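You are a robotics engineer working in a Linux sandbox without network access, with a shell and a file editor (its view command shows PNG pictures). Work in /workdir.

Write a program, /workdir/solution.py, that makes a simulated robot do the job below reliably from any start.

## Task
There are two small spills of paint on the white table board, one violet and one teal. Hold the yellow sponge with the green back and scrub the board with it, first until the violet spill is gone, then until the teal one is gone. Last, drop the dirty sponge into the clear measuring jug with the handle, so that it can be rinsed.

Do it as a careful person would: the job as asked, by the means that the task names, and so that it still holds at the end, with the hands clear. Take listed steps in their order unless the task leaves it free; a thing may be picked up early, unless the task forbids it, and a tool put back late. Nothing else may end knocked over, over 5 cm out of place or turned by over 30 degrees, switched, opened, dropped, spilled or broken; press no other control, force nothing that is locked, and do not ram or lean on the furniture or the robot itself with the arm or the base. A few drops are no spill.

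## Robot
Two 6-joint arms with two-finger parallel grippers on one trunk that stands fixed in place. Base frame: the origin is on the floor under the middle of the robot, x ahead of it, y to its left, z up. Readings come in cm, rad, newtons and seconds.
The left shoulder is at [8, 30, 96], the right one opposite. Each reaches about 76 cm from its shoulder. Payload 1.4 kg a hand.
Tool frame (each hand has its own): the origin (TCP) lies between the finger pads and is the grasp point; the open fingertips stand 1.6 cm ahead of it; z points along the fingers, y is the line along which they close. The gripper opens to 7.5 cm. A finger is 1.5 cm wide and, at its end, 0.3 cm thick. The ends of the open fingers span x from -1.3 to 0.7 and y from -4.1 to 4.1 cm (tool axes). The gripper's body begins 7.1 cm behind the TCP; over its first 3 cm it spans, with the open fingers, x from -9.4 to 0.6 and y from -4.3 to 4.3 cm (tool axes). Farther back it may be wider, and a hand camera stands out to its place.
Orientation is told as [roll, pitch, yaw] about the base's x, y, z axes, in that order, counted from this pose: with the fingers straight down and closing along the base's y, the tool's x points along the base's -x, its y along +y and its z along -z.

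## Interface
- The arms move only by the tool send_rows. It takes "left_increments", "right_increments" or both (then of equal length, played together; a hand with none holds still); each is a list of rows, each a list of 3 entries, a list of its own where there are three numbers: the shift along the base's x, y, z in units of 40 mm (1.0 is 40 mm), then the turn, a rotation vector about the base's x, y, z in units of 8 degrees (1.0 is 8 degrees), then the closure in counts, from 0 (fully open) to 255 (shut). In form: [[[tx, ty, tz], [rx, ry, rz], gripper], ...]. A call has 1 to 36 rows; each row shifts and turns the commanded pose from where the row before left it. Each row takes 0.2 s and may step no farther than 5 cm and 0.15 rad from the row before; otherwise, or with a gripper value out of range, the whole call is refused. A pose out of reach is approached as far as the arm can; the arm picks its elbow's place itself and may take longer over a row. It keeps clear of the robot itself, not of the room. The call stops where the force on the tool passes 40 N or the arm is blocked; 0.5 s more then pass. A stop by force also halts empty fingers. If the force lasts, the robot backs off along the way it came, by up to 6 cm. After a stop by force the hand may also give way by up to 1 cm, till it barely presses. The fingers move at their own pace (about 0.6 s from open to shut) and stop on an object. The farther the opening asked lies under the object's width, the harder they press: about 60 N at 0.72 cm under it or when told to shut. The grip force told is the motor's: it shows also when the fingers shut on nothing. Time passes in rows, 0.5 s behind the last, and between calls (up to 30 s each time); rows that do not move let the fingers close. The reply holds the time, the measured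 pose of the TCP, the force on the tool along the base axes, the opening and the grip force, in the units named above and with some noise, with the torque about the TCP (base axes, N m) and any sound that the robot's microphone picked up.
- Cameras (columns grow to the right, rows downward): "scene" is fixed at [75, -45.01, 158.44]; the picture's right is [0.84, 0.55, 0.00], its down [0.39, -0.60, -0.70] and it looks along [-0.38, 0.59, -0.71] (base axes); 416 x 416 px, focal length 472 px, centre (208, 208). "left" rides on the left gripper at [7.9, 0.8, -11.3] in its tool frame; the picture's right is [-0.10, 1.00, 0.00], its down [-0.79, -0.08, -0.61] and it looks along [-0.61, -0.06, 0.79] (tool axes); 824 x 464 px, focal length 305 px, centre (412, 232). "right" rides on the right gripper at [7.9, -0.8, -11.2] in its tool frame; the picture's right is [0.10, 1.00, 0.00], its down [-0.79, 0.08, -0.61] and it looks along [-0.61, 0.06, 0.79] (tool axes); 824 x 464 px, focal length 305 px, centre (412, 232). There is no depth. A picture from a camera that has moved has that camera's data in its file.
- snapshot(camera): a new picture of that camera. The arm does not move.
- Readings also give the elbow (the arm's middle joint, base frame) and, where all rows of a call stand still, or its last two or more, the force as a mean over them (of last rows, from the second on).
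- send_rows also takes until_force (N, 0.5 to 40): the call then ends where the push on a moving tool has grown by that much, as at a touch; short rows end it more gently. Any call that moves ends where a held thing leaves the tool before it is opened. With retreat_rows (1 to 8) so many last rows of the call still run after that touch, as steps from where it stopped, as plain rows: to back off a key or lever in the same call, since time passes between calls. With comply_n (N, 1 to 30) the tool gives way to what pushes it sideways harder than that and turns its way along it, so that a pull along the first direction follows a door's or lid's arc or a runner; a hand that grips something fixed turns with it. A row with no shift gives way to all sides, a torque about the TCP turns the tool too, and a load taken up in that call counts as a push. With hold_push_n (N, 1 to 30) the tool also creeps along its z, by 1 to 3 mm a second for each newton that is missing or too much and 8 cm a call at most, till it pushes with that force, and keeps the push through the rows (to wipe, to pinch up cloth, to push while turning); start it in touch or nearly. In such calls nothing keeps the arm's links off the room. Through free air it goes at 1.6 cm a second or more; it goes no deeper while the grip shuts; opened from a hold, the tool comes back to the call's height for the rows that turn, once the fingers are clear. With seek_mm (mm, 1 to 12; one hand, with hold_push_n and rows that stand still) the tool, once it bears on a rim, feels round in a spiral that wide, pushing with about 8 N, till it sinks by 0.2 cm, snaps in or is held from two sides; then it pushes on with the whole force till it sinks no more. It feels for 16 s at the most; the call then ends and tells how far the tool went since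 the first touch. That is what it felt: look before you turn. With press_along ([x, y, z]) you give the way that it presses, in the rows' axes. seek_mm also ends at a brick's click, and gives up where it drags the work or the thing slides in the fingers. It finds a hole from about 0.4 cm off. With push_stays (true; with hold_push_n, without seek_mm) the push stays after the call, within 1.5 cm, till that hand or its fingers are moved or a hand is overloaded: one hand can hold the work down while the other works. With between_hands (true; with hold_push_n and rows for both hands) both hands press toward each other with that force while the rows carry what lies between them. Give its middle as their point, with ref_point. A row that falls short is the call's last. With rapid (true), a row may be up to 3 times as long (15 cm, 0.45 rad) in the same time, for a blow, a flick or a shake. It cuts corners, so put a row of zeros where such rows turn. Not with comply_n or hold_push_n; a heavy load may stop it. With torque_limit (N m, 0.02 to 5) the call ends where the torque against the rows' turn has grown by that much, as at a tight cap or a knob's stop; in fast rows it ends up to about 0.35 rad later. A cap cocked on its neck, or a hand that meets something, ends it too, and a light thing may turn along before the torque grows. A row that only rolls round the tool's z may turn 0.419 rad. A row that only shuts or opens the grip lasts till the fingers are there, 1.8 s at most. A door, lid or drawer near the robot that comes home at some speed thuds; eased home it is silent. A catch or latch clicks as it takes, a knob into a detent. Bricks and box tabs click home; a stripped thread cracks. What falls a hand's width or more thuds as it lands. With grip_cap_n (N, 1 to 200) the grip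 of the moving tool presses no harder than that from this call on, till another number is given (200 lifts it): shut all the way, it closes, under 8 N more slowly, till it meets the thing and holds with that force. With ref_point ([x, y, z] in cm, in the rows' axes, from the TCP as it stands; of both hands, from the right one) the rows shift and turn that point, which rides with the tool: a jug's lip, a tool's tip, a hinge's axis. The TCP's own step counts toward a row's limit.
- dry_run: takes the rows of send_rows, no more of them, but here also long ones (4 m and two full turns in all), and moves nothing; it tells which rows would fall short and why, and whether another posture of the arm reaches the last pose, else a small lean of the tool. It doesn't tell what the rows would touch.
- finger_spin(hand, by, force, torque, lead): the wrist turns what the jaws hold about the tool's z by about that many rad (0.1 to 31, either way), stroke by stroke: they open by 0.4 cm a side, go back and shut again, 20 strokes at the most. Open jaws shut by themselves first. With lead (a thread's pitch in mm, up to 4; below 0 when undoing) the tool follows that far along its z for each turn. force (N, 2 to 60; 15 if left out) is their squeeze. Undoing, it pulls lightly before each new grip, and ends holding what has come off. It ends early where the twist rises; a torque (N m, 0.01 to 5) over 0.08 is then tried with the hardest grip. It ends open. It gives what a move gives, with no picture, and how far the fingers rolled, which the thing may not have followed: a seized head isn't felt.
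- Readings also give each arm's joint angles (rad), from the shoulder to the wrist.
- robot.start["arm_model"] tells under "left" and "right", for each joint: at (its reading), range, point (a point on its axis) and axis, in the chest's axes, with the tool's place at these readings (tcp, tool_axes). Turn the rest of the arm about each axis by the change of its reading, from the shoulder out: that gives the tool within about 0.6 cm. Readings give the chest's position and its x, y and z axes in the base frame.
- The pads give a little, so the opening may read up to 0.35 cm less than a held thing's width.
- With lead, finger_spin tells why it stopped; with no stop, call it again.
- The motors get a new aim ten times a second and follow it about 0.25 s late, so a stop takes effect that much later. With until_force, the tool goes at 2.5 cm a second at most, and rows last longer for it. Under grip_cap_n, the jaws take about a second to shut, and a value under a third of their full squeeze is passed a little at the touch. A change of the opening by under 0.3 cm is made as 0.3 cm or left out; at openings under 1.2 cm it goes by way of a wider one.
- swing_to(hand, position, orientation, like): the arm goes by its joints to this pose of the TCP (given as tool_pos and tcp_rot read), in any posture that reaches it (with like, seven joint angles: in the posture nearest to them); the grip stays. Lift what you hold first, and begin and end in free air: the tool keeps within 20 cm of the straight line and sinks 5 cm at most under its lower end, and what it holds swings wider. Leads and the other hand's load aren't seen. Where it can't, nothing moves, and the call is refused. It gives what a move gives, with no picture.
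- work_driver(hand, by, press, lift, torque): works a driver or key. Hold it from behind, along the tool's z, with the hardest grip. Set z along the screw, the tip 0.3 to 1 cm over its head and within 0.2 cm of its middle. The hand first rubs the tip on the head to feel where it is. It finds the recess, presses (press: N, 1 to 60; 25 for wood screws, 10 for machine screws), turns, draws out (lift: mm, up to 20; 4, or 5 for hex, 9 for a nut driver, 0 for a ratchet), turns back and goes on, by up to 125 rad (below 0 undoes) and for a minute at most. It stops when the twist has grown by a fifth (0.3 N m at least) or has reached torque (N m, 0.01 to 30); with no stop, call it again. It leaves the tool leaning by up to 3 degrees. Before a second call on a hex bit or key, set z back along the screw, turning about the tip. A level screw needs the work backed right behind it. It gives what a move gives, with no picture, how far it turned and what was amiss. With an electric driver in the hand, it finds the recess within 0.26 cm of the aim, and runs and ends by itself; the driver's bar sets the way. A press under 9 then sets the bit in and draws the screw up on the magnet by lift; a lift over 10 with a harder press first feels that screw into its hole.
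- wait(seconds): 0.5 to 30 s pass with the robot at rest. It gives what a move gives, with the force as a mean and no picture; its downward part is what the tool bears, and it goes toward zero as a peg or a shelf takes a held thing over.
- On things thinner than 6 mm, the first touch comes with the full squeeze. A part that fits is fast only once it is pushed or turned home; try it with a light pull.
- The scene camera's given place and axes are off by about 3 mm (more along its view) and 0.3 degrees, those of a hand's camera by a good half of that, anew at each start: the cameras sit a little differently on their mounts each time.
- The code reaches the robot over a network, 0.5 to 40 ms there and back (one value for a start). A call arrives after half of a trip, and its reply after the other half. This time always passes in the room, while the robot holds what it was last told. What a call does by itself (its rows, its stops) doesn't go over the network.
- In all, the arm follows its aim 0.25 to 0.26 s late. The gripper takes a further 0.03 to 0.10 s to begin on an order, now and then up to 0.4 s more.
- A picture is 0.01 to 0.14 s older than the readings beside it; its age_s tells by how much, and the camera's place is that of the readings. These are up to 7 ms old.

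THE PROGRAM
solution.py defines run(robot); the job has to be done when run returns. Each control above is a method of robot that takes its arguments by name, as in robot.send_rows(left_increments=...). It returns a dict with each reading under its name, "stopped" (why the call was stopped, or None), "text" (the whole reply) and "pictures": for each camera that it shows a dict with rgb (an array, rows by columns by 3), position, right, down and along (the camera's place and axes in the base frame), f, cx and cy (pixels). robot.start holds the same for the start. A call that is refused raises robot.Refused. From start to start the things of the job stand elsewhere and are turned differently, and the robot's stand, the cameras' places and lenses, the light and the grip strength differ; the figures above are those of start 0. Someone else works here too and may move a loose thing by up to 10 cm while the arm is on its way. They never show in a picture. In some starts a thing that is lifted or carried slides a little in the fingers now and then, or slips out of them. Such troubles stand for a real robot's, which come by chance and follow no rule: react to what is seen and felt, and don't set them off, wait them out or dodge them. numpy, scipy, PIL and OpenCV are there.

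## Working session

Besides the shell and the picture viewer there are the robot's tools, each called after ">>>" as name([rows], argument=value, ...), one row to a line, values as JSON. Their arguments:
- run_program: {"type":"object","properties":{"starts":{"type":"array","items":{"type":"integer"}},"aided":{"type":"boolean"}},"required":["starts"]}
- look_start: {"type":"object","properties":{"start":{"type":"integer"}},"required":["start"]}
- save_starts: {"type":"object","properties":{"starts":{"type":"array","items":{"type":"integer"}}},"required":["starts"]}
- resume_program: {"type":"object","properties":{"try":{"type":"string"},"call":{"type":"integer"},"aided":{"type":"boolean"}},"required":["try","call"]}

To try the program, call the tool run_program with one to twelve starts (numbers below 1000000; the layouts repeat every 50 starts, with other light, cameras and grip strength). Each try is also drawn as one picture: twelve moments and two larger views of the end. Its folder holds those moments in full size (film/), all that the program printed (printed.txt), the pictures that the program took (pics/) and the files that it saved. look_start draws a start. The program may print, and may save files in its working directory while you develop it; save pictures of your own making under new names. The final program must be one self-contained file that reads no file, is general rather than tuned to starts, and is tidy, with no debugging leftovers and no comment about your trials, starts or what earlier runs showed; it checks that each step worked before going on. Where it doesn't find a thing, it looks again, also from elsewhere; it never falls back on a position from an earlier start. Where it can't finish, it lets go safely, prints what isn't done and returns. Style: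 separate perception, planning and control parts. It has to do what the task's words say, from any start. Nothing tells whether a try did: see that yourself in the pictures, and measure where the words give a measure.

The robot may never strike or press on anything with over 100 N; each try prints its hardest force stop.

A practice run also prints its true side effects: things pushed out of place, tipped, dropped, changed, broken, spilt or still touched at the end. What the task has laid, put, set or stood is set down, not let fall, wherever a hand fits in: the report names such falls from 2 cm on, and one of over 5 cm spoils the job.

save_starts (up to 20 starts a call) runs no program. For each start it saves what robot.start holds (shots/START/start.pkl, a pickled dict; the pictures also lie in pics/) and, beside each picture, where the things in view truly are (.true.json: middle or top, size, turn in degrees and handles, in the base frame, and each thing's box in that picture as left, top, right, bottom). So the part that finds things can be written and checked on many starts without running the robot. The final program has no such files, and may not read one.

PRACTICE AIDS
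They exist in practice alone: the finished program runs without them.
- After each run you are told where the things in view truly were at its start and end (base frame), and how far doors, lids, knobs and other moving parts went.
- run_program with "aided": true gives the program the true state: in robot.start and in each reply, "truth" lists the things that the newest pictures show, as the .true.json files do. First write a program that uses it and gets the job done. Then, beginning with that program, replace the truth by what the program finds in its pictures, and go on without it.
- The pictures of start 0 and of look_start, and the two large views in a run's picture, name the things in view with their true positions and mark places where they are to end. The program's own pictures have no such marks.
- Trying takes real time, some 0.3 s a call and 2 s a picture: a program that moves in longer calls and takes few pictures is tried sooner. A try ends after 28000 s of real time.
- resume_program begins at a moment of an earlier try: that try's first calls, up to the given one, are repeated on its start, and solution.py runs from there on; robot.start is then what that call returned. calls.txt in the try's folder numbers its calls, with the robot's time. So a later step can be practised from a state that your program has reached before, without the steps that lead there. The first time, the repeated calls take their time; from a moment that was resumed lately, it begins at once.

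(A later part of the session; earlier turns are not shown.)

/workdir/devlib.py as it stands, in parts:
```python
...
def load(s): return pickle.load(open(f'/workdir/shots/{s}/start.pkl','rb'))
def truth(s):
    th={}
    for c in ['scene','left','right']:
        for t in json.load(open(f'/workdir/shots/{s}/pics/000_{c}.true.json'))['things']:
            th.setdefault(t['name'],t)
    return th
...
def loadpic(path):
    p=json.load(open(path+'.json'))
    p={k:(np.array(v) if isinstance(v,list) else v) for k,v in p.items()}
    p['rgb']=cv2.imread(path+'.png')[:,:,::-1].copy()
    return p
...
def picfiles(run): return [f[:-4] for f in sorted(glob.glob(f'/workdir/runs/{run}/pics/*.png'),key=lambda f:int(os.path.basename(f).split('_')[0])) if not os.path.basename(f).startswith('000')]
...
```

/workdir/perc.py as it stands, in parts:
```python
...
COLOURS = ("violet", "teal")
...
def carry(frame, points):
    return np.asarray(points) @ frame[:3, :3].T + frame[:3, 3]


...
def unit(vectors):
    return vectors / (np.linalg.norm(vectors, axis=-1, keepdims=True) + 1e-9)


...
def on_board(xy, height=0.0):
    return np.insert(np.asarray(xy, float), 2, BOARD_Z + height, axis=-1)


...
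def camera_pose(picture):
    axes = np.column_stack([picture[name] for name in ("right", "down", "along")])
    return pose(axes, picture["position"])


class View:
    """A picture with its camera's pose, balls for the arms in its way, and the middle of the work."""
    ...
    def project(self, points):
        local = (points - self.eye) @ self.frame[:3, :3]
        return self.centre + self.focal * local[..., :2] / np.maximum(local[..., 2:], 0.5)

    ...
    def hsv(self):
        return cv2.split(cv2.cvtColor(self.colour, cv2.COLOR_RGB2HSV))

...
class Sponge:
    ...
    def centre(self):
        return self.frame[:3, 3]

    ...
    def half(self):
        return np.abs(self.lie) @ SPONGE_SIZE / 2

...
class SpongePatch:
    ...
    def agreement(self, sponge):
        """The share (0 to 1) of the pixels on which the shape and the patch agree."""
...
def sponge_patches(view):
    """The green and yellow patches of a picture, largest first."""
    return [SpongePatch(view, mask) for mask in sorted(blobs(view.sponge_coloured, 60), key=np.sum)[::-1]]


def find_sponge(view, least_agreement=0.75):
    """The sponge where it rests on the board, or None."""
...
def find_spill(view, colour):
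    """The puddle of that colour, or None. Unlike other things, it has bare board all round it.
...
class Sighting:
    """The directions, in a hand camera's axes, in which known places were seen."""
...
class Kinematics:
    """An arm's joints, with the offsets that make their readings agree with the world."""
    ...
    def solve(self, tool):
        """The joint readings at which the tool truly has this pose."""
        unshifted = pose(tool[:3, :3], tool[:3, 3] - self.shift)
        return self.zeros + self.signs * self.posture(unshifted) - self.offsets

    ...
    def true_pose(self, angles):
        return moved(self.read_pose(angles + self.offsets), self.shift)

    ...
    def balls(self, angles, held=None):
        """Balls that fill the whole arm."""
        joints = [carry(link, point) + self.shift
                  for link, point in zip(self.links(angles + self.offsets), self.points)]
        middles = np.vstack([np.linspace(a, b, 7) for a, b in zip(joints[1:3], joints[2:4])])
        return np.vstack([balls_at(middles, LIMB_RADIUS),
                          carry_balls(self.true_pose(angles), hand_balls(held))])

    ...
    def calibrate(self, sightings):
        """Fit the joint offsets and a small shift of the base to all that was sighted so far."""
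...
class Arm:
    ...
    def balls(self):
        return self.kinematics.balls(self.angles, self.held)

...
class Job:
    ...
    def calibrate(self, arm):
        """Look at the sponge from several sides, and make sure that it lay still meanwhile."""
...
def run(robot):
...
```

View /workdir/tmp/f.png

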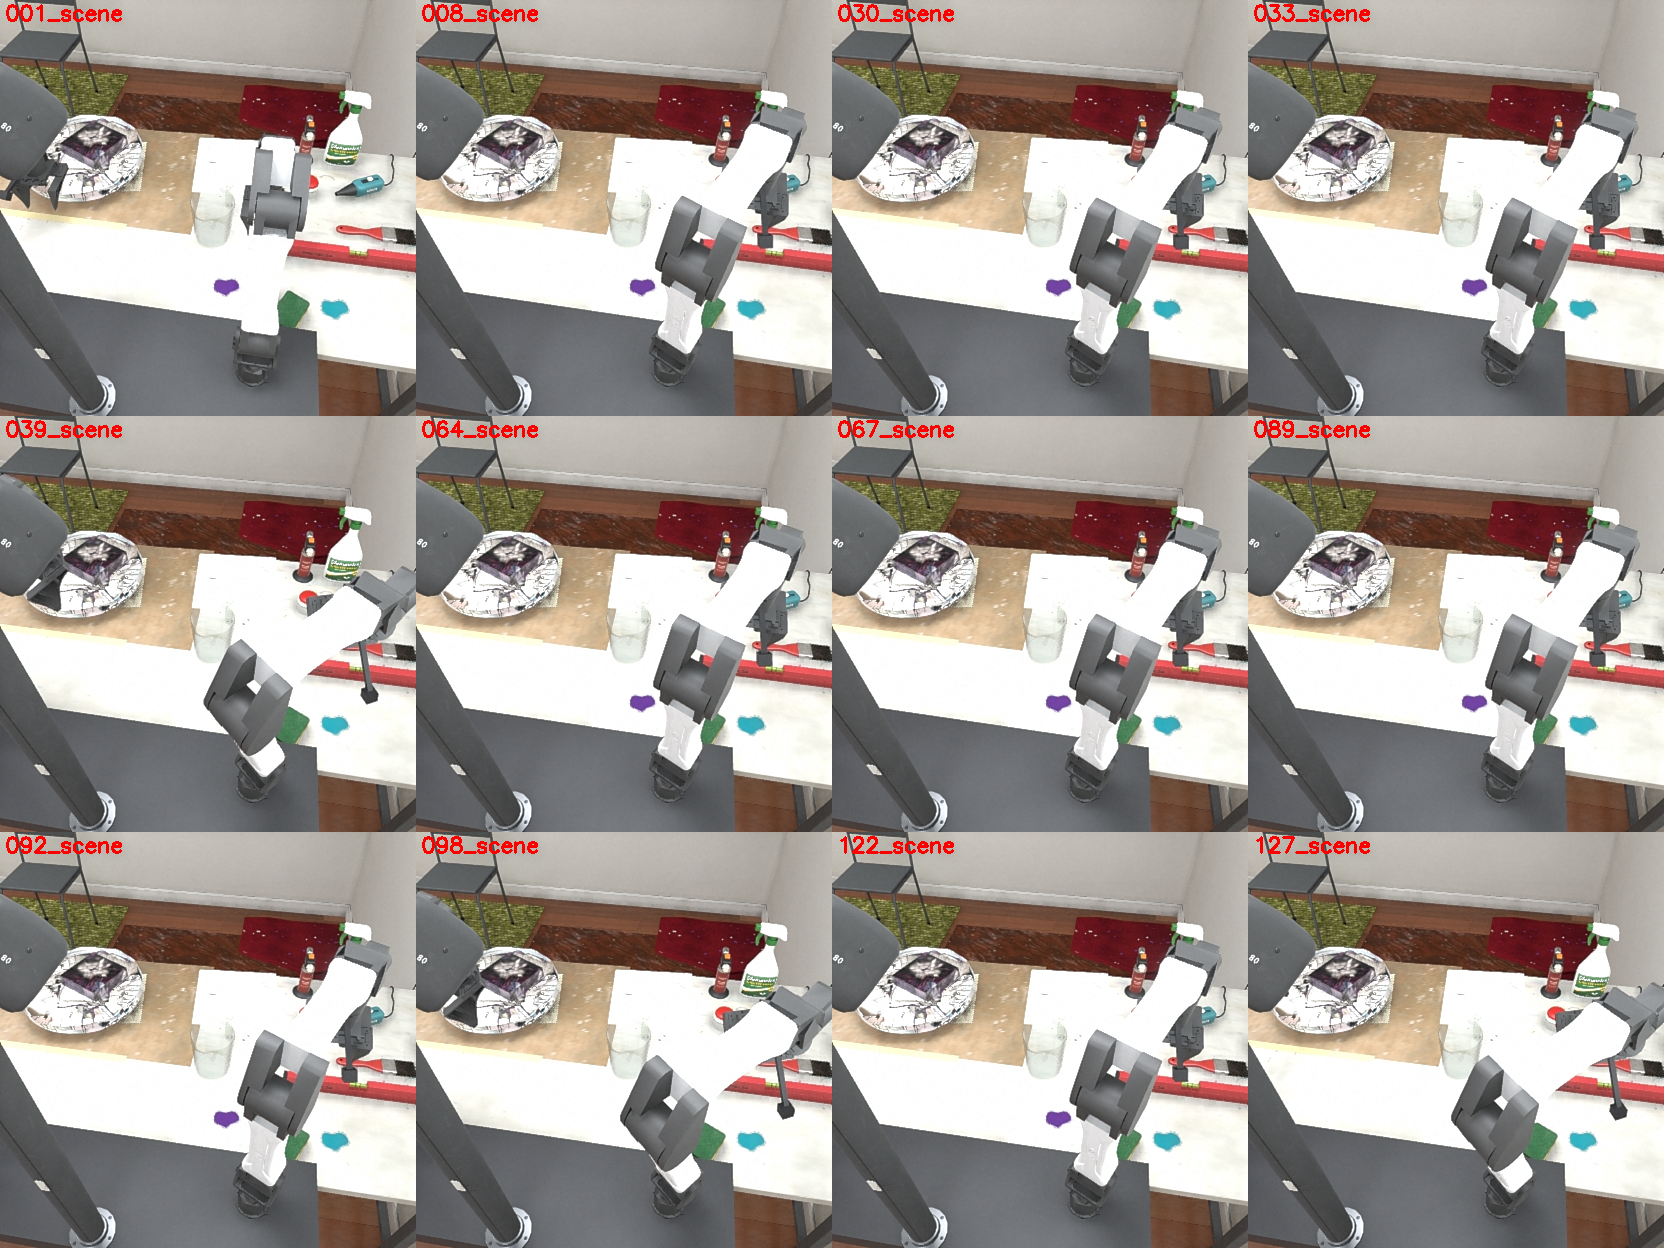

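```bash
cd /workdir && python3 - <<'E'
from devlib import *
from perc import *
fs=picfiles('041_start400627'); sc=[f for f in fs if f.endswith('scene')]
NO=np.array([[0,0,-500,1.]])
for f in sc:
    p=loadpic(f); v=View(p,camera_pose(p),NO,np.array([35,-32.]))
    s=find_sponge(v)
    print(os.path.basename(f), None if s is None else (s.centre.round(1),s.half.round(1),round(np.degrees(np.arctan2(s.frame[1,0],s.frame[0,0]))),round(max(q.agreement(s) for q in sponge_patches(v)),2), round(np.median(v.hsv[2][v.blocked|True]),2)))
print(' '.join(os.path.basename(f) for f in fs[110:]))
print(truth(400627)['sponge'])
E
cat dev_tail.py | head -80
```

```text
001_scene (array([ 24.1, -38. ,  77.6]), array([4.6, 3.1, 1.6]), 156, np.float64(0.8), np.float32(0.69))
008_scene None
030_scene None
033_scene None
039_scene None
064_scene None
067_scene None
089_scene None
092_scene None
098_scene None
122_scene None
127_scene None
132_scene None
152_scene None
157_scene None
162_scene None
167_scene None
189_scene None
194_scene None
200_scene None
204_scene None
209_scene None
229_scene None
233_scene None
261_scene None
265_scene None
292_scene None
296_scene None
323_scene None
332_scene None
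352_scene None
357_scene None
364_scene None
369_scene None
374_scene None
380_scene None
385_scene None
391_scene None
396_scene None
418_scene None
422_scene None
427_scene None
433_scene None
437_scene None
442_scene None
448_scene None
453_scene None
221_right 225_right 228_right 229_scene 230_left 232_right 233_scene 234_left 260_right 261_scene 262_left 264_right 265_scene 266_left 291_right 292_scene 293_left 295_right 296_scene 297_left 322_right 323_scene 324_left 332_scene 333_right 334_left 336_left 342_left 344_left 346_left 349_left 352_scene 353_right 354_left 357_scene 358_right 359_left 364_scene 365_right 366_left 369_scene 370_right 371_left 374_scene 375_right 376_left 380_scene 381_right 382_left 385_scene 386_right 387_left 391_scene 392_right 393_left 396_scene 397_right 398_left 418_scene 419_right 420_left 422_scene 423_right 424_left 427_scene 428_right 429_left 433_scene 434_right 435_left 437_scene 438_right 439_left 442_scene 443_right 444_left 448_scene 449_right 450_left 453_scene 454_right 455_left
{'name': 'sponge', 'centre': [24.2, -38.4, 77.6], 'corners': [[29.6, -37.9, 77.7], [21.6, -33.7, 78.9], [18.8, -38.9, 76.3], [26.8, -43.1, 76.3]], 'top_z': 79.2, 'box': [277, 290, 310, 328]}


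# ---------------- DEV ----------------
import pickle as _pk, time as _tm, traceback as _tb
np.set_printoptions(precision=2, suppress=True, linewidth=170)
_L = []; _D = {'views': [], 'held': [], 'paint': []}; _S = {'truth': {}, 'n': 0, 'job': None}
def _log(*a):
    _L.append('%5.1f %3d ' % (_S['job'].rig.readings['t'] if _S['job'] else 0, _S['n']) + ' '.join(str(x) for x in a))
    open('log.txt', 'w').write('\n'.join(_L) + '\n')
class _Robot:
    def __init__(s, r): s.r = r; s.start = r.start; s.Refused = r.Refused; s._t(r.start)
    def _t(s, rep):
        _S['last'] = [t['name'] for t in rep.get('truth', [])]
        for t in rep.get('truth', []): _S['truth'][t['name']] = t
        return rep
    def send_rows(s, **k):
        _S['n'] += 1; rep = s.r.send_rows(**k)
        if rep['stopped']: _log('STOP', rep['stopped'][:90])
        if 'out of reach' in rep['text']: _log('SHORT', len(list(k.values())[0]), [l for l in rep['text'].split('\n') if 'out of reach' in l][0][45:170])
        return rep
    def snapshot(s, **k):
        _S['n'] += 1; rep = s._t(s.r.snapshot(**k)); _S['k'] = _S.get('k', -1) + 1; rep['pictures'][k['camera']]['n'] = '%d_%s' % (_S['k'], k['camera']); return rep
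def _true(n):
    t = _S['truth'].get(n)
    if t is None: return np.full(3, np.nan)
    if n == 'sponge': return np.array(t['centre'])
    return np.r_[np.array(t['centre'][:2]) - 1.45 * heading(deg(t['yaw']))[:2], t['yaw']]
def _wrap(owner, name, after):
    f = owner[name] if isinstance(owner, dict) else getattr(owner, name)
    def g(*a, **k):
        try: r = f(*a, **k)
        except Setback as e:
            if not getattr(e, 'seen', 0): e.seen = 1; _log('SETBACK in', name, e)
            raise
        try: after(r, *a, **k)
        except Exception: _log('logerr', name, _tb.format_exc()[-300:])
        return r
    if isinstance(owner, dict): owner[name] = g
    else: setattr(owner, name, g)
def _ypt(T): return np.degrees(Rotation.from_matrix(T[:3, :3] @ np.diag([-1., 1, -1])).as_euler('xyz')[::-1] * [1, -1, 1]).round(0)
def _vi(r, v, p, f, b, site): v.n = p.get('n'); _D['views'].append((v.n, f, b))
_wrap(View, '__init__', _vi)
_wrap(Job, 'park', lambda r, j, l: _log('park', [(t[:3, 3], _ypt(t)[:2]) for t in l]))
_wrap(Job, '__init__', lambda r, j, rb: _S.update(job=j))
_wrap(Job, 'survey', lambda r, j: _log('survey rinsing', j.rinsing, 'sponge', j.sponge and (j.sponge.centre, j.sponge.lie[2]), 'true', _true('sponge'), {c: (s.spill.centre, s.spill.whole) for c, s in j.chores.items()}))
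def _fj(r, views, near=None):
    pl = square_grid(r.axis if r else _true('measuring jug')[:2], 2.5, .1).reshape(-1, 2) if r or 'measuring jug' in _S['truth'] else None
    sc = [] if pl is None else [jug_scores(v, pl) for v in views]
    _log('jug', r and (r.axis, np.degrees(r.handles).round().astype(int)[[0, -1]], len(r.handles)), 'true', _true('measuring jug'), [(v.n, round(float(s.max()), 2), pl[s.argmax()].round(1)) for v, s in zip(views, sc)])
_wrap(globals(), 'find_jug', _fj)
_wrap(globals(), 'is_sponge_in_jug', lambda r, vs, j: _log('injug', r, [(v.n, [round(float(np.linalg.norm(np.cross(v.rays(p.middle), on_board(j.axis, 4.5) - v.eye))), 1) for p in [SpongePatch(v, m) for m in blobs(v.sponge_coloured, 25)] if np.linalg.norm(np.cross(v.rays(p.middle), on_board(j.axis, 4.5) - v.eye)) < 9]) for v in vs], 'true', _true('sponge')))
_wrap(Kinematics, 'calibrate', lambda r, k, s: (_log('calib', k.base[1].round(), [len(x.places) for x in s], np.degrees(k.offsets).round(1), k.shift), _D.update({'sight%d' % k.base[1].round(): [(x.angles, x.places, x.directions) for x in k.sightings]})))
_wrap(Job, 'choose', lambda r, j, s: _log('choose', r[0].side, round(r[1].cost, 1), r[1].tool[:3, 3], _ypt(r[1].tool), 'shift', r[1].shift, 'clutter', round(j.planner(r[0]).room_from_clutter(carry_balls(r[1].tool, hand_balls())), 1)))
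_wrap(Job, 'close_in', lambda r, j, a, p: _log('closed in', 'err in tool', (np.linalg.inv(a.pose) @ r.frame @ np.linalg.inv(p.sponge.frame) @ p.tool)[:3, 3], 'seen-plan', r.centre - p.sponge.centre, 'seen-true', r.centre - _true('sponge')))
def _ch(r, j, a):
    _log('hold', a.rig.readings[a.side + '_opening'], a.rig.readings[a.side + '_finger_force'], 'held', a.held.centre, 'seen', _S['tr'][0], _S['tr'][1], 'est-true', a.held.carried(a.pose).centre - _true('sponge'), 'tcp', a.pose[:3, 3], _ypt(a.pose))
    _D['held'].append((a.side, a.angles, a.held.centre, _true('sponge')))
_wrap(Job, 'check_hold', _ch)
def _tr(r, v, e, *a):
    if r is None: _log('track none', v.n); _D.setdefault('track', []).append((v.n, e.frame, e.lie, None)); return
    T = np.linalg.inv(v.frame @ np.linalg.inv(_S['job'].rig.arms['left' in v.n].kinematics.camera)) @ r.frame
    _D.setdefault('track', []).append((v.n, e.frame, e.lie, r.frame))
    _S['tr'] = (T[:3, 3], 'pitch %.0f ag %.2f %s' % (np.degrees(np.arctan2(T[2, 0], -T[0, 0])), max(p.agreement(r) for p in sponge_patches(v)), v.n))
_wrap(globals(), 'track_sponge', _tr)
_wrap(Arm, 'touch_down', lambda r, a, t, p: _log('down', a.pose[:3, 3] - t[:3, 3], 'F', a.rig.readings[a.side + '_force'], _ypt(t)))
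_wrap(globals(), 'spiral', lambda r, p: _log('spiral', p.radii, round(p.cost, 1)))
def _wr(r, b, a, s, c, j): _log('remains', c, [(m.centre, round(m.radius, 2)) for m in r[0]][:5], 'insight %.2f' % r[1], [v.n for v in b + a]); _D['paint'].append((c, s.centre, s.radius, [(v.n, v.frame, v.balls) for v in b + a], (j.axis, j.handles)))
_wrap(globals(), 'find_remains', _wr)
_wrap(Arm, 'release', lambda r, a: a.pose[2, 3] < 100 and _log('release', a.side, a.pose[:3, 3], _ypt(a.pose)))
for _n in ('advance', 'rub', 'drop', 'pick_up', 'calibrate', 'drag_clear'): _wrap(Job, _n, lambda *a: None)
_run = run
def run(robot):
    try: _run(_Robot(robot))
    except Exception: _log(_tb.format_exc()); raise
    finally: _pk.dump(_D, open('dev.pkl', 'wb'))
_wrap(Arm, 'trace', lambda r, a, w, p: len(w) > 12 and _log('lap', a.pose[:3, 3], _ypt(a.pose), 'F', a.rig.readings[a.side + '_force'], 'q', a.angles, 'margin %.2f' % min(a.kinematics.margin(a.kinematics.solve(t)) for t in w)))
```

```bash
cd /workdir && python3 - <<'E'
from devlib import *
ims=[]
for n in '009_right 010_left 013_right 015_right 018_right 020_right 221_right 228_right 232_right 264_right 322_right 333_right'.split():
    im=cv2.resize(cv2.imread(f'runs/041_start400627/pics/{n}.png'),None,fx=.66,fy=.66,interpolation=cv2.INTER_AREA); cv2.putText(im,n,(5,20),0,0.7,(0,0,255),2); ims.append(im)
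cv2.imwrite('tmp/f.png',np.vstack([np.hstack(ims[i:i+3]) for i in range(0,12,3)]))
E
sed -n 309,400p src/c_planning.py
```

```text
    def grasp(self, sponge, use, tried):
        """The best grasp across the sponge, unlike those tried before; use(held) rates the hold."""
        balls, best = hand_balls(), Plan(np.inf, None)

        def option(side, tilt, lean):
            tool = grasp_pose(side, tilt, lean)
            cost = sum(self.risk(backed_off(tool, back), balls) for back in (0, 5, 10))
            cost += 4 * sum(is_near(tool, other, 2.0, deg(10)) for other in tried)
            return Plan(cost + 4 * abs(tilt - deg(23)) + (lean / deg(6)) ** 2, tool, side)

        sides = [sponge.turned(angle) for angle in deg([0, 90, 180, 270])]
        for tilt, side in product(GRASP_TILTS, [side for side in sides if 2 * side.half[1] < OPEN]):
            plan = cheapest(option(side, tilt, lean) for lean in deg([0, -5, 5, -10, 10]))
            if plan.cost < min(best.cost, BARRED):
                plan = replace(plan, cost=plan.cost + use(held_in(grasp_pose(side, tilt), side)))
            best = cheapest([best, plan])
        return best

    def drag(self, sponge, goal):
        """The fingertips' pose on top of the sponge, and the shift that draws it into the open."""
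        beam = BEAM_MIDDLE + np.linspace(BEAM_HALF * [1, -1, 1], BEAM_HALF, 30)
        obstacles = np.vstack([self.jug.surface[:, :2], self.board.clutter, beam[:, :2]])

        def worth(shift):
            places = (sponge.centre + np.outer([0.3, 0.6, 1.0], shift))[:, :2]
            room = np.minimum(cdist(places, obstacles).min(1),
                              -1.5 * distance_outside(self.board.outline, places))
            return np.minimum(room, 9.0).sum() - 0.5 * np.linalg.norm(places[-1] - goal)

        shift = max(DRAG_LENGTH * heading(deg(np.arange(0, 360, 15))), key=worth)
        plans, balls = [], hand_balls(opening=DRAG_OPENING)
        # Pressed on its trailing half, the sponge slides; pressed farther ahead, it may roll over.
        for ahead, swing, tilt in product((-0.35, 0.0, 0.35), deg(np.arange(-90, 91, 15)),
                                          deg(np.arange(-10, 51, 10))):
            touch = sponge.centre + UP * sponge.half[2] + ahead * sponge.half[:2].min() * unit(shift)
            axes = hand_axes(self.bearing(touch) + swing, tilt)
            tool = pose(axes, touch - axes @ FINGERTIP)
            cost = sum(self.risk(moved(tool, way), balls, pressing=True)
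                       for way in (0, shift / 2, shift, UP * 6))
            cost += 12 * (ahead + 0.35) + abs(swing) + 2 * abs(tilt - deg(25))
            plans.append(Plan(cost, tool, shift=shift))
        return cheapest(plans)

    def free_run(self, tool, balls, way):
        """How far the scrubbing hand may go that way."""
        return next((length for length in np.arange(SCRUB_RADIUS, 0, -0.75)
                     if self.risk(moved(tool, length * way), balls, 1.8, True) < BARRED), 0.0)

    def scrub(self, held, place):
        """The pose on or just beside the place that leaves the sponge the most room to circle."""
        surface, balls, best = self.jug.surface[:, :2], hand_balls(held), Plan(BARRED, None)
        ways_out = (unit(place - surface[np.linalg.norm(surface - place, axis=1).argmin()]),
                    -heading(self.bearing(place))[:2])
        shifts = [np.zeros(2)] + [distance * way for distance in (1.2, 2.4, 4.0) for way in ways_out]
        for shift, swing in product(shifts, deg([0, 20, -20, 40, -40, 65, -65, 90, -90])):
            cost = shift @ shift + abs(swing)
            tool = holding_over(held, place + shift, self.bearing(place) + swing)
            if cost < best.cost:
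                cost += self.risk(tool, balls, 1.2, True) + self.risk(moved(tool, UP * 4), balls, 1.2)
            if cost < best.cost:
                radii = np.array([self.free_run(tool, balls, way) for way in heading(COMPASS)])
                cost += np.mean((SCRUB_RADIUS - radii) ** 2)
                best = cheapest([best, Plan(cost, tool, radii=radii)])
        return best

    def inspection(self, held, site, places):
        """A pose over one of the places from which the hand and scene cameras see the site."""
        plans, balls, points = [], hand_balls(held), on_board(round_grid(site, 8.0, 2.0))
        for place, swing in product(places, deg([0, 25, -25, 50, -50, 75, -75, 100, -100])):
            tool = holding_over(held, place, self.bearing(place) + swing, HOVER + 2)
            missed, hidden = self.blind_spots(tool, held, points).mean(1)
            distance = np.linalg.norm(points - carry(tool, self.kinematics.camera[:3, 3]), axis=1).mean()
            plans.append(Plan(self.risk(tool, balls, 2.0) + 8 * missed + 3 * hidden + distance / 10
                              + 0.3 * abs(swing) + 0.6 * self.overhang(tool), tool))
        return cheapest(plans)

    def drop(self, held):
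        """The pose that holds the sponge steeply, with its lower end in the jug's mouth."""
        plans, balls = [], hand_balls()
        for swing, tilt, dip in product(deg([0, 12, -12, 24, -24, 36, -36]), deg(np.arange(50, 95, 8)),
                                        (2.0, 0.8, -0.5)):
            axes = hand_axes(self.bearing(self.jug.axis) + swing, tilt)
            corners = held.corners @ axes.T
            lower_end = corners[np.argsort(corners[:, 2])[:4]]
            aim = 0.6 * corners.mean(0) + 0.4 * lower_end.mean(0)
            tool = pose(axes, [*(self.jug.axis - aim[:2]), RIM_Z - dip - corners[:, 2].min()])
            footprint = np.linalg.norm((corners - corners.mean(0))[:, :2], axis=1).max()
            plans.append(Plan(self.risk(tool, balls, 1.0) + self.risk(moved(tool, UP * 5), balls)
                              + 3 * footprint - 0.5 * dip + abs(swing) - 13, tool))
        return cheapest(plans)
```

View /workdir/tmp/f.png

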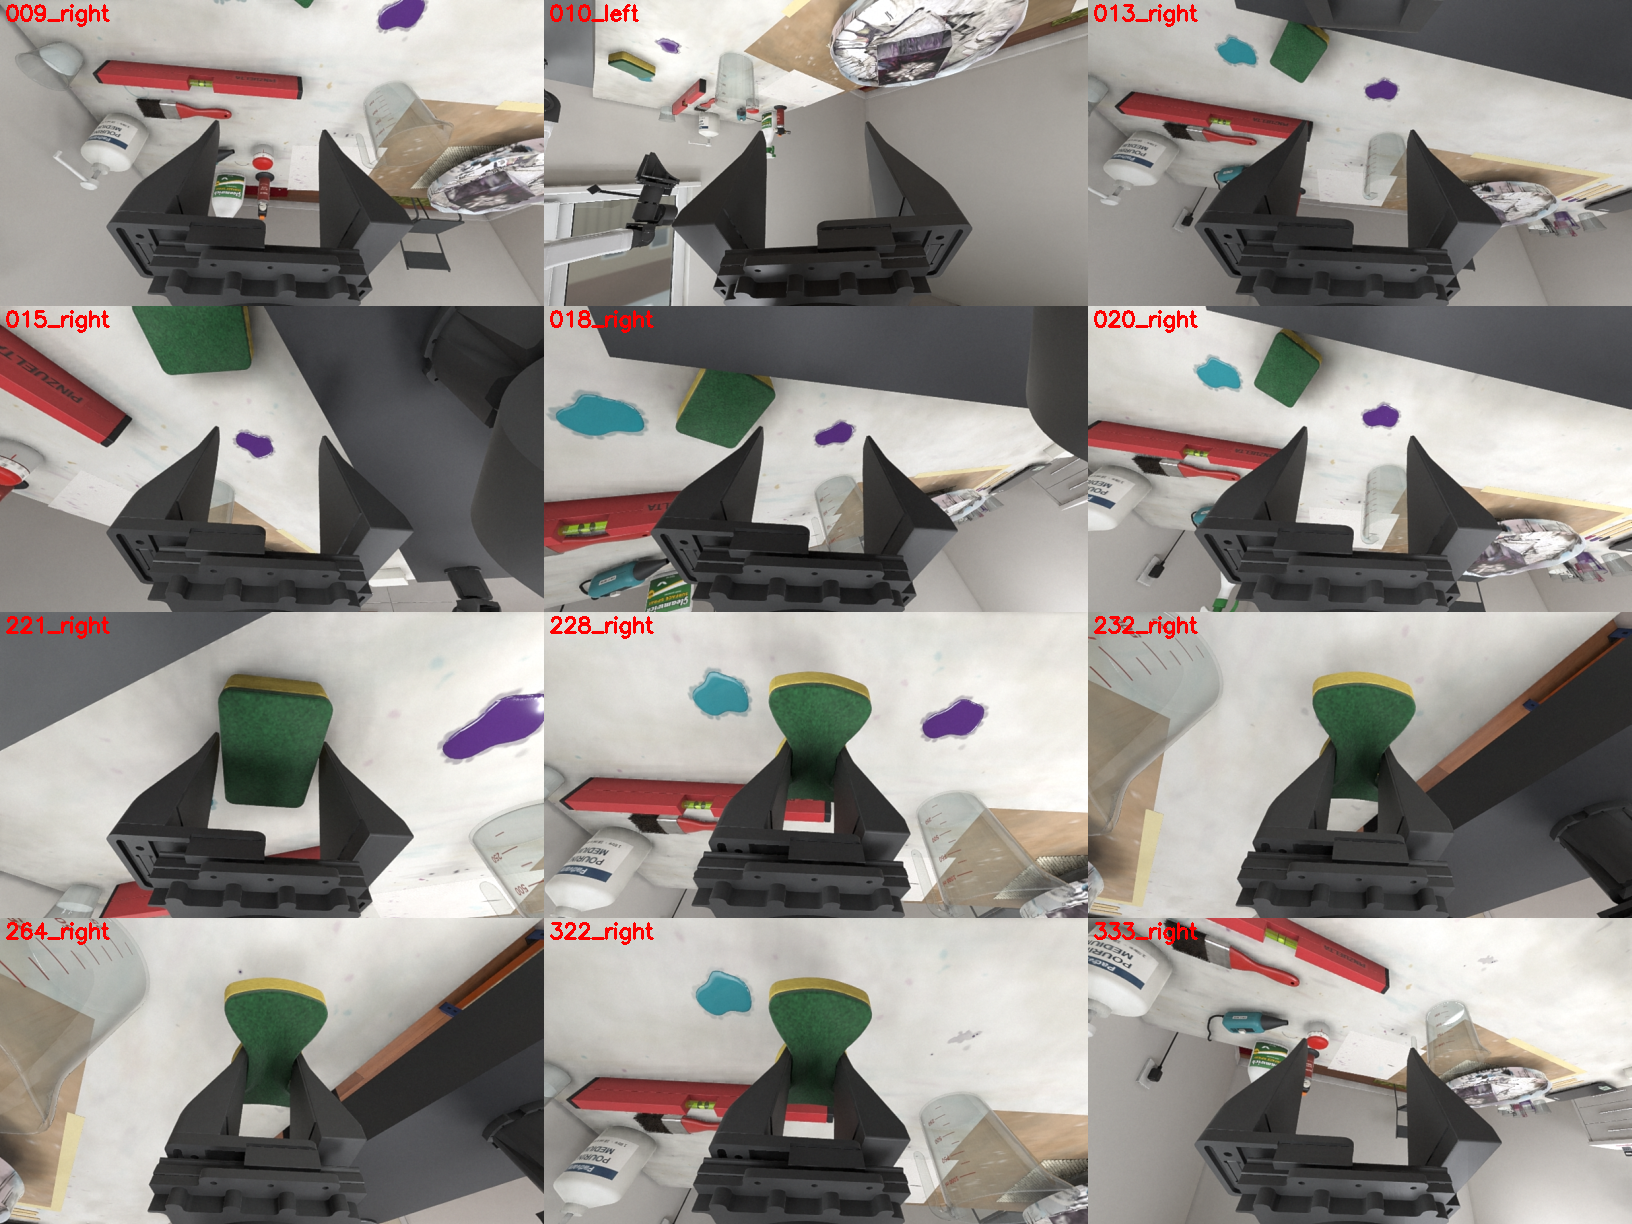

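```bash
cd /workdir && cat > t_ag.py <<'E'
# agreement of the scene camera's sponge in the first survey of earlier runs
import sys,glob,os
from perc import *
from devlib import loadpic,picfiles
from multiprocessing import Pool
NO=np.array([[0,0,-500,1.]])
def one(run):
    fs=picfiles(run); sc=[p for p in fs if p.endswith('scene')]; out=[]
    for f in sc[1:3]:
        p=loadpic(f); site=np.array([35,-32.] if int(run.split('start')[1])%50==27 else [50,0.])
        v=View(p,camera_pose(p),NO,site); s=find_sponge(v,0.5)
        out.append(0 if s is None else round(float(max(q.agreement(s) for q in sponge_patches(v))),2))
    return run,out
if __name__=='__main__':
    runs=[r[5:] for r in sorted(glob.glob('runs/*_start*')) if int(r[5:8])>=12]
    R=[r for r in Pool(4).map(one,runs,1) if r[1]]
    R.sort(key=lambda r:min(r[1]))
    for r in R[:25]: print(*r)
    print(len(R),np.percentile([min(r[1]) for r in R],[5,10,25,50,90]))
E
python3 t_ag.py
```

```text
036_start40 [0.78, 0]
039_start326177 [0.9, 0]
041_start400627 [0, 0]
013_start164 [0.93, 0.75]
013_start107 [0.96, 0.78]
030_start816 [0.83, 0.83]
033_start48 [0.83, 0.83]
041_start400527 [0.85, 0.85]
028_start625 [0.86, 0.87]
019_start518 [0.89, 0.88]
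039_start248409 [0.89, 0.88]
041_start455025 [0.88, 0.88]
013_start168 [0.95, 0.89]
014_start318 [0.89, 0.9]
028_start620 [0.89, 0.9]
041_start326177 [0.9, 0.89]
013_start106 [0.95, 0.9]
013_start152 [0.97, 0.9]
015_start417 [0.9, 0.9]
016_start417 [0.9, 0.9]
032_start37 [0.9, 0.9]
037_start37 [0.9, 0.9]
039_start204020 [0.9, 0.9]
041_start466006 [0.9, 0.9]
014_start308 [0.93, 0.91]
177 [0.876 0.9   0.92  0.94  0.96 ]
```

```bash
cd /workdir && python3 - <<'E'
from devlib import *
from perc import *
NO=np.array([[0,0,-500,1.]])
TR={'036_start40':(57.4,-11.9)}
rows=[]
for run in '036_start40 030_start816 033_start48 041_start400527 028_start625 019_start518 039_start248409 041_start455025'.split():
    fs=picfiles(run); sc=[f for f in fs if f.endswith('scene')]; n=int(run.split('start')[1])%50; col=[]
    try: t=np.array(truth(n)['sponge']['centre'][:2])
    except Exception: t=np.array(TR.get(run,(np.nan,)*2))
    for f in sc[1:3]:
        p=loadpic(f); v=View(p,camera_pose(p),NO,np.array([35,-32.] if n==27 else [50,0.])); s=find_sponge(v,0.4)
        c=v.project(on_board(t if np.isfinite(t[0]) else s.centre[:2],2)).astype(int)
        im=cv2.copyMakeBorder(p['rgb'],60,60,60,60,0); mk=cv2.copyMakeBorder((v.sponge_coloured*(1+v.green)*120).astype(np.uint8),60,60,60,60,0)
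        cr=lambda a: cv2.resize(a[c[1]+20:c[1]+100,c[0]+20:c[0]+100],(200,200),interpolation=0)
        col+=[cr(im),np.dstack([cr(mk)]*3)]
        print(run,os.path.basename(f),s and (s.centre[:2]-t).round(1),s and s.half, s and round(np.degrees(np.arctan2(s.frame[1,0],s.frame[0,0]))))
    rows.append(np.vstack(col))
cv2.imwrite('tmp/f.png',np.hstack(rows)[:,:,::-1])
E
```

```text
036_start40 060_scene [-0.7 -0.8] [4.55  3.075 1.6  ] 132
036_start40 062_scene [-2.4  1.5] [1.6   3.075 4.55 ] 145
030_start816 008_scene [ 0.1 -0.7] [4.55  3.075 1.6  ] 118
030_start816 030_scene [ 0.1 -0.7] [4.55  3.075 1.6  ] 118
033_start48 008_scene [nan nan] [4.55  3.075 1.6  ] 131
033_start48 030_scene [nan nan] [4.55  3.075 1.6  ] 130
041_start400527 008_scene [1. 1.] [4.55  3.075 1.6  ] 153
041_start400527 032_scene [1. 1.] [4.55  3.075 1.6  ] 152
028_start625 008_scene [0.3 0.8] [4.55  3.075 1.6  ] 26
028_start625 030_scene [0.3 0.8] [4.55  3.075 1.6  ] 27
019_start518 008_scene [-0.3 -0.3] [4.55  3.075 1.6  ] 31
019_start518 023_scene [-0.3 -0.3] [4.55  3.075 1.6  ] 31
039_start248409 008_scene [0.5 0.5] [4.55  3.075 1.6  ] 141
039_start248409 030_scene [0.5 0.5] [4.55  3.075 1.6  ] 141
041_start455025 008_scene [-0.5  0.1] [4.55  3.075 1.6  ] 27
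041_start455025 032_scene [-0.5  0.1] [4.55  3.075 1.6  ] 27
```

View /workdir/tmp/f.png

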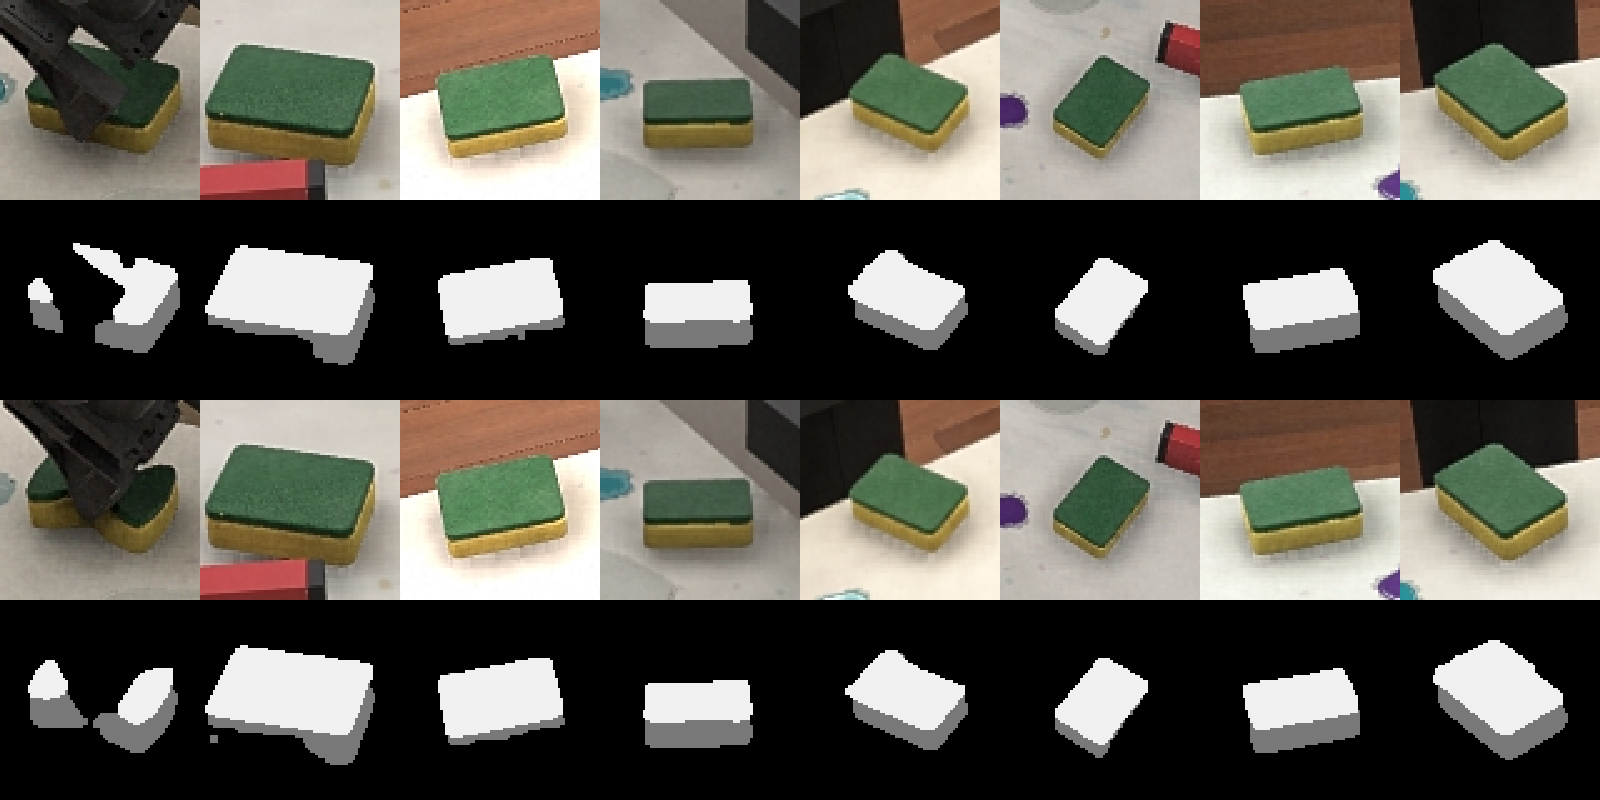

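```bash
cd /workdir && cat > t_closer.py <<'E'
# how well a hand that is calibrated on the puddles alone places the sponge
import sys,glob,os,pickle
from perc import *
from devlib import loadpic,picfiles,load
from multiprocessing import Pool
NO=np.array([[0,0,-500,1.]]); START=load(0)
def one(run):
    fs=picfiles(run); k=[i for i,p in enumerate(fs) if p.endswith('scene')]
    if len(k)<3 or not fs[0].endswith('001_scene'): return run,None
    site=np.array([35,-32.] if int(run.split('start')[1])%50==27 else [50,0.])
    p=loadpic(fs[k[1]]); v=View(p,camera_pose(p),NO,site)
    ref=find_sponge(v); sp={c:find_spill(v,c) for c in COLOURS}
    if '400627' in run: p0=loadpic(fs[0]); ref=find_sponge(View(p0,camera_pose(p0),NO,site))
    cal=fs[k[1]+3:k[2]]
    if ref is None or len(cal)<3: return run,None
    side=cal[0].split('_')[-1]; kin=Kinematics(START,side); shots=[]
    def view(p,q): return View(p,kin.true_pose(q)@kin.camera,kin.balls(q)+[0,0,0,.2],site)
    for f in [x for x in fs[k[1]+1:k[1]+3] if x.endswith(side)]+cal:
        p=loadpic(f); shots.append((p,Kinematics(START,side).solve(camera_pose(p)@np.linalg.inv(kin.camera))))
    def err(s):
        if s is None: return None
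        a=np.degrees(np.arctan2(*(ref.frame[:3,:3].T@s.frame[:3,0])[1::-1]))
        return np.r_[(s.centre-ref.centre)[:2],(a+90)%180-90,s.half[2]==ref.half[2]]
    inc=[]
    for p,q in shots:
        w=view(p,q); known,seen=[],[]
        for c in COLOURS:
            a=sp[c] and sp[c].whole and find_spill(w,c)
            if a and a.whole and np.linalg.norm(a.centre-sp[c].centre)<12: known.append(on_board(sp[c].centre)); seen.append(on_board(a.centre))
        if known: kin.calibrate([Sighting(q,np.array(known),unit(carry(np.linalg.inv(w.frame),seen)))])
        inc.append(err(find_sponge(view(p,q),0.85)))
    fin=[err(find_sponge(view(p,q),0.85)) for p,q in shots]
    return run,(inc[1:],fin[1:],sum(len(s.places) for s in kin.sightings))
if __name__=='__main__':
    runs=[r[5:] for r in sorted(glob.glob('runs/*_start*')) if int(r[5:8])>=37]
    R=[r for r in Pool(4).map(one,runs,1) if r[1]]
    pickle.dump(R,open('tmp/closer.pkl','wb'))
    for run,(inc,fin,n) in R:
        f=lambda L:' '.join('  -  ' if e is None else '%.1f/%.0f%s'%(np.hypot(*e[:2]),abs(e[2]),'' if e[3] else '!') for e in L)
        print(run[4:].ljust(12),n,'|',f(inc),'|',f(fin))
E
time python3 t_closer.py
```

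```text
start137     11 | 1.2/1 0.7/1 0.6/0   -   0.4/1 0.3/0 0.3/0 | 0.5/0 0.8/0 0.8/1   -   0.6/1 0.6/0 0.3/0
start140     9 | 0.1/1 0.6/1 0.4/1 0.1/1 0.3/1 0.4/1 0.1/1 | 0.1/1 0.7/1 0.4/1 0.1/2 0.3/1 0.4/1 0.1/1
start37      11 | 1.3/2 0.5/0 0.6/0   -   0.5/1 0.6/1 0.2/1 | 0.5/1 0.6/0 0.7/0   -   0.7/1 1.0/1 0.2/1
start38      11 | 0.8/0 0.9/0 0.8/0   -   0.3/0 0.2/0 0.9/0 | 0.5/0 0.8/0 0.7/0   -   0.4/0 0.3/0 0.9/0
start40      8 | 1.0/1 0.3/0 0.2/0 0.3/1 0.4/0 0.3/0 0.3/0 | 0.4/0 0.2/0 0.3/0 0.4/1 0.3/0 0.2/0 0.3/0
start49      12 | 0.6/1 0.7/1 0.5/0 0.3/0 0.3/0 0.3/0 1.0/1 | 0.3/0 0.7/0 0.8/0 0.3/1 0.7/0 0.5/0 1.0/1
start106711  9 | 0.3/1 0.5/0 0.4/1 0.1/0 0.3/0 0.2/0 0.2/0 | 0.1/0 0.5/0 0.4/1 0.2/0 0.3/0 0.3/0 0.2/0
start117812  8 | 1.1/0 0.9/0 0.8/0   -   0.6/0 0.4/1 0.6/0 | 0.7/1 0.7/0 0.7/0   -   0.6/1 0.4/1 0.6/0
start128914  12 | 0.6/0 1.1/0 0.8/0 0.2/2 0.4/0 0.4/0 0.6/1 | 0.5/1 0.8/0 0.7/0 0.2/1 0.4/1 0.4/0 0.6/1
start140015  12 | 0.5/0 0.6/0 0.6/0 0.5/0 0.4/1 0.4/0 0.4/0 | 0.4/0 0.5/0 0.5/0 0.5/0 0.4/1 0.4/0 0.4/0
start151117  6 | 2.0/2 2.3/1 2.0/2 1.5/1 1.6/3 1.4/3 1.6/3 | 1.6/3 1.7/3 1.6/3 1.5/3 1.5/3 1.3/3 1.6/3
start162219  11 | 1.3/2 0.6/1 0.6/1 0.3/1 0.4/0 0.3/0 0.2/0 | 0.2/0 0.2/0 0.3/0 0.1/1 0.3/0 0.3/0 0.2/0
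start173323  11 | 0.2/0 0.3/0 0.3/0 0.1/1 0.2/0 0.4/0 0.4/0 | 0.1/0 0.1/0 0.2/0 0.1/0 0.2/0 0.4/1 0.4/0
start51001   12 | 0.5/0 0.7/0 0.6/0 0.5/0 0.4/0 0.3/0 0.4/0 | 0.4/0 0.6/0 0.6/0 0.5/0 0.4/0 0.3/0 0.4/0
start62303   10 | 0.9/1 0.4/1 0.4/1 0.3/1 0.2/1 0.2/1 0.4/1 | 0.2/2 0.5/1 0.5/1 0.3/1 0.1/2 0.2/1 0.4/1
start73405   13 | 0.3/0 0.5/0 0.5/0 0.1/1 0.3/0 0.3/0 0.4/0 | 0.4/1 0.5/0 0.5/0 0.1/1 0.3/0 0.3/0 0.4/0
start84508   8 | 1.6/0 0.3/1 0.0/0 0.4/1 0.2/0 0.1/0 0.2/0 | 0.2/1 0.2/1 0.2/1 0.3/1 0.2/0 0.1/0 0.2/0
start95610   8 | 0.1/0 0.8/1 0.4/0   -   0.5/1 0.8/0 0.3/0 | 0.3/0 0.8/0 0.4/0   -   0.6/1 0.8/0 0.3/0
start204020  9 | 0.3/0 0.5/0 0.1/0 0.1/0 0.3/0 0.0/1 0.2/0 | 0.1/0 0.2/1 0.1/0 0.2/0 0.2/0 0.0/1 0.2/0
start215125  7 | 0.4/0 0.3/0 0.4/1 0.4/0 0.7/1 0.6/1 0.5/1 | 0.5/0 0.2/0 0.3/1 0.4/0 0.7/1 0.6/1 0.5/1
start226227  5 | 0.5/2 1.2/0 0.7/1 0.6/1 0.3/3 0.5/3 0.4/2 | 0.7/2 1.0/1 0.7/1 0.6/1 0.3/3 0.5/3 0.4/2
start237304  13 | 0.4/0 0.9/0 0.6/0 0.2/1 0.4/0 0.2/1 0.4/0 | 0.3/0 0.7/0 0.5/0 0.1/1 0.4/0 0.2/1 0.4/0
start248409  8 | 0.8/2 0.6/1 0.6/1 0.2/2 0.4/1 0.2/1 0.6/1 | 0.2/1 0.6/1 0.6/1 0.1/2 0.3/1 0.2/1 0.6/1
start259535  10 | 0.3/0 0.2/0 0.1/0 0.2/0 0.3/1 0.2/0 0.3/0 | 0.1/0 0.2/0 0.2/0 0.2/1 0.3/1 0.2/0 0.3/0
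start270640  8 | 0.4/2 0.4/1 0.1/1 0.3/2 0.4/1 0.5/1 0.1/1 | 0.3/1 0.3/1 0.1/0 0.3/2 0.4/1 0.4/1 0.1/1
start281722  6 | 0.5/2 0.7/2 0.4/3 0.6/0 0.2/1 0.3/1 0.4/1 | 0.4/1 0.7/1 0.5/2 0.6/0 0.2/1 0.3/1 0.4/1
start292821  11 | 0.8/0 0.8/0 0.6/0   -   0.4/0 0.4/0 0.5/0 | 0.5/0 0.6/0 0.5/0   -   0.4/0 0.4/0 0.5/0
start303926  9 | 0.4/1 0.2/0 0.2/0 0.2/1 0.1/1 0.2/0 0.2/0 | 0.0/1 0.3/0 0.2/0 0.1/1 0.1/1 0.2/0 0.2/0
start315029  12 | 0.3/0 0.7/0 0.3/0 0.6/1 0.2/1 0.1/0 0.5/0 | 0.4/0 0.6/0 0.4/0 0.6/1 0.2/1 0.1/0 0.5/0
start151117  6 | 2.1/3 2.3/3 2.0/3 1.7/3 1.7/4 1.5/4 1.7/4 | 1.7/4 1.8/4 1.8/4 1.7/4 1.7/4 1.5/4 1.7/4
start326177  5 | 0.4/0 1.1/1 0.8/1 0.6/0 0.6/1 0.7/1 0.5/0 | 0.5/0 0.8/1 0.7/2 0.6/1 0.6/1 0.7/0 0.5/0
start400227  9 | 0.2/0 0.2/1 0.1/2 0.0/2 0.3/0 0.3/0 0.3/0 | 0.0/0 0.2/1 0.1/2 0.0/2 0.3/0 0.3/0 0.3/0
start400527  8 | 0.4/0 0.4/1 0.3/1 0.1/0 0.2/0 0.2/0 0.2/0 | 0.1/0 0.3/2 0.2/2 0.1/0 0.2/0 0.1/0 0.2/0
start400627  8 | 0.0/5 0.1/4 0.3/5 0.1/4   -   0.1/4 0.4/5 | 0.2/5 0.3/5 0.3/6 0.2/4   -   0.1/4 0.4/5
start400727  8 | 0.2/0 0.3/2 0.2/2 0.1/1 0.2/1 0.4/0 0.1/0 | 0.4/0 0.3/1 0.2/2 0.1/1 0.2/1 0.4/0 0.1/0
start411009  6 | 2.0/5 0.5/1 0.3/1 0.1/0 0.3/1 0.2/1 0.4/1 | 0.3/1 0.3/1 0.3/1 0.2/0 0.3/1 0.2/1 0.4/1
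start422021  11 | 0.8/0 0.8/0 0.7/0 0.6/1 0.5/0 0.4/0 0.5/0 | 0.6/0 0.7/0 0.6/0 0.6/0 0.5/0 0.4/0 0.5/0
start433018  11 | 0.6/0 0.6/0 0.6/0   -   0.4/0 0.6/0 0.6/0 | 0.5/0 0.5/0 0.6/0   -   0.4/0 0.6/0 0.6/0
start444040  8 | 0.3/0 0.2/0 0.0/0 0.3/1 0.3/0 0.3/0 0.6/1 | 0.3/0 0.3/1 0.0/1 0.4/0 0.4/0 0.4/1 0.6/1
start455025  6 | 0.6/0 0.1/0 0.1/1 0.6/0 0.4/0 0.4/1 0.3/1 | 0.4/0 0.2/0 0.2/1 0.7/0 0.4/0 0.4/1 0.3/1
start466006  11 | 0.2/1 0.6/0 0.4/0 0.2/1 0.3/1 0.1/1 0.2/1 | 0.2/1 0.6/0 0.4/1 0.2/1 0.3/1 0.1/1 0.2/1
real	1m3.623s
user	2m0.164s
sys	0m4.093s
```

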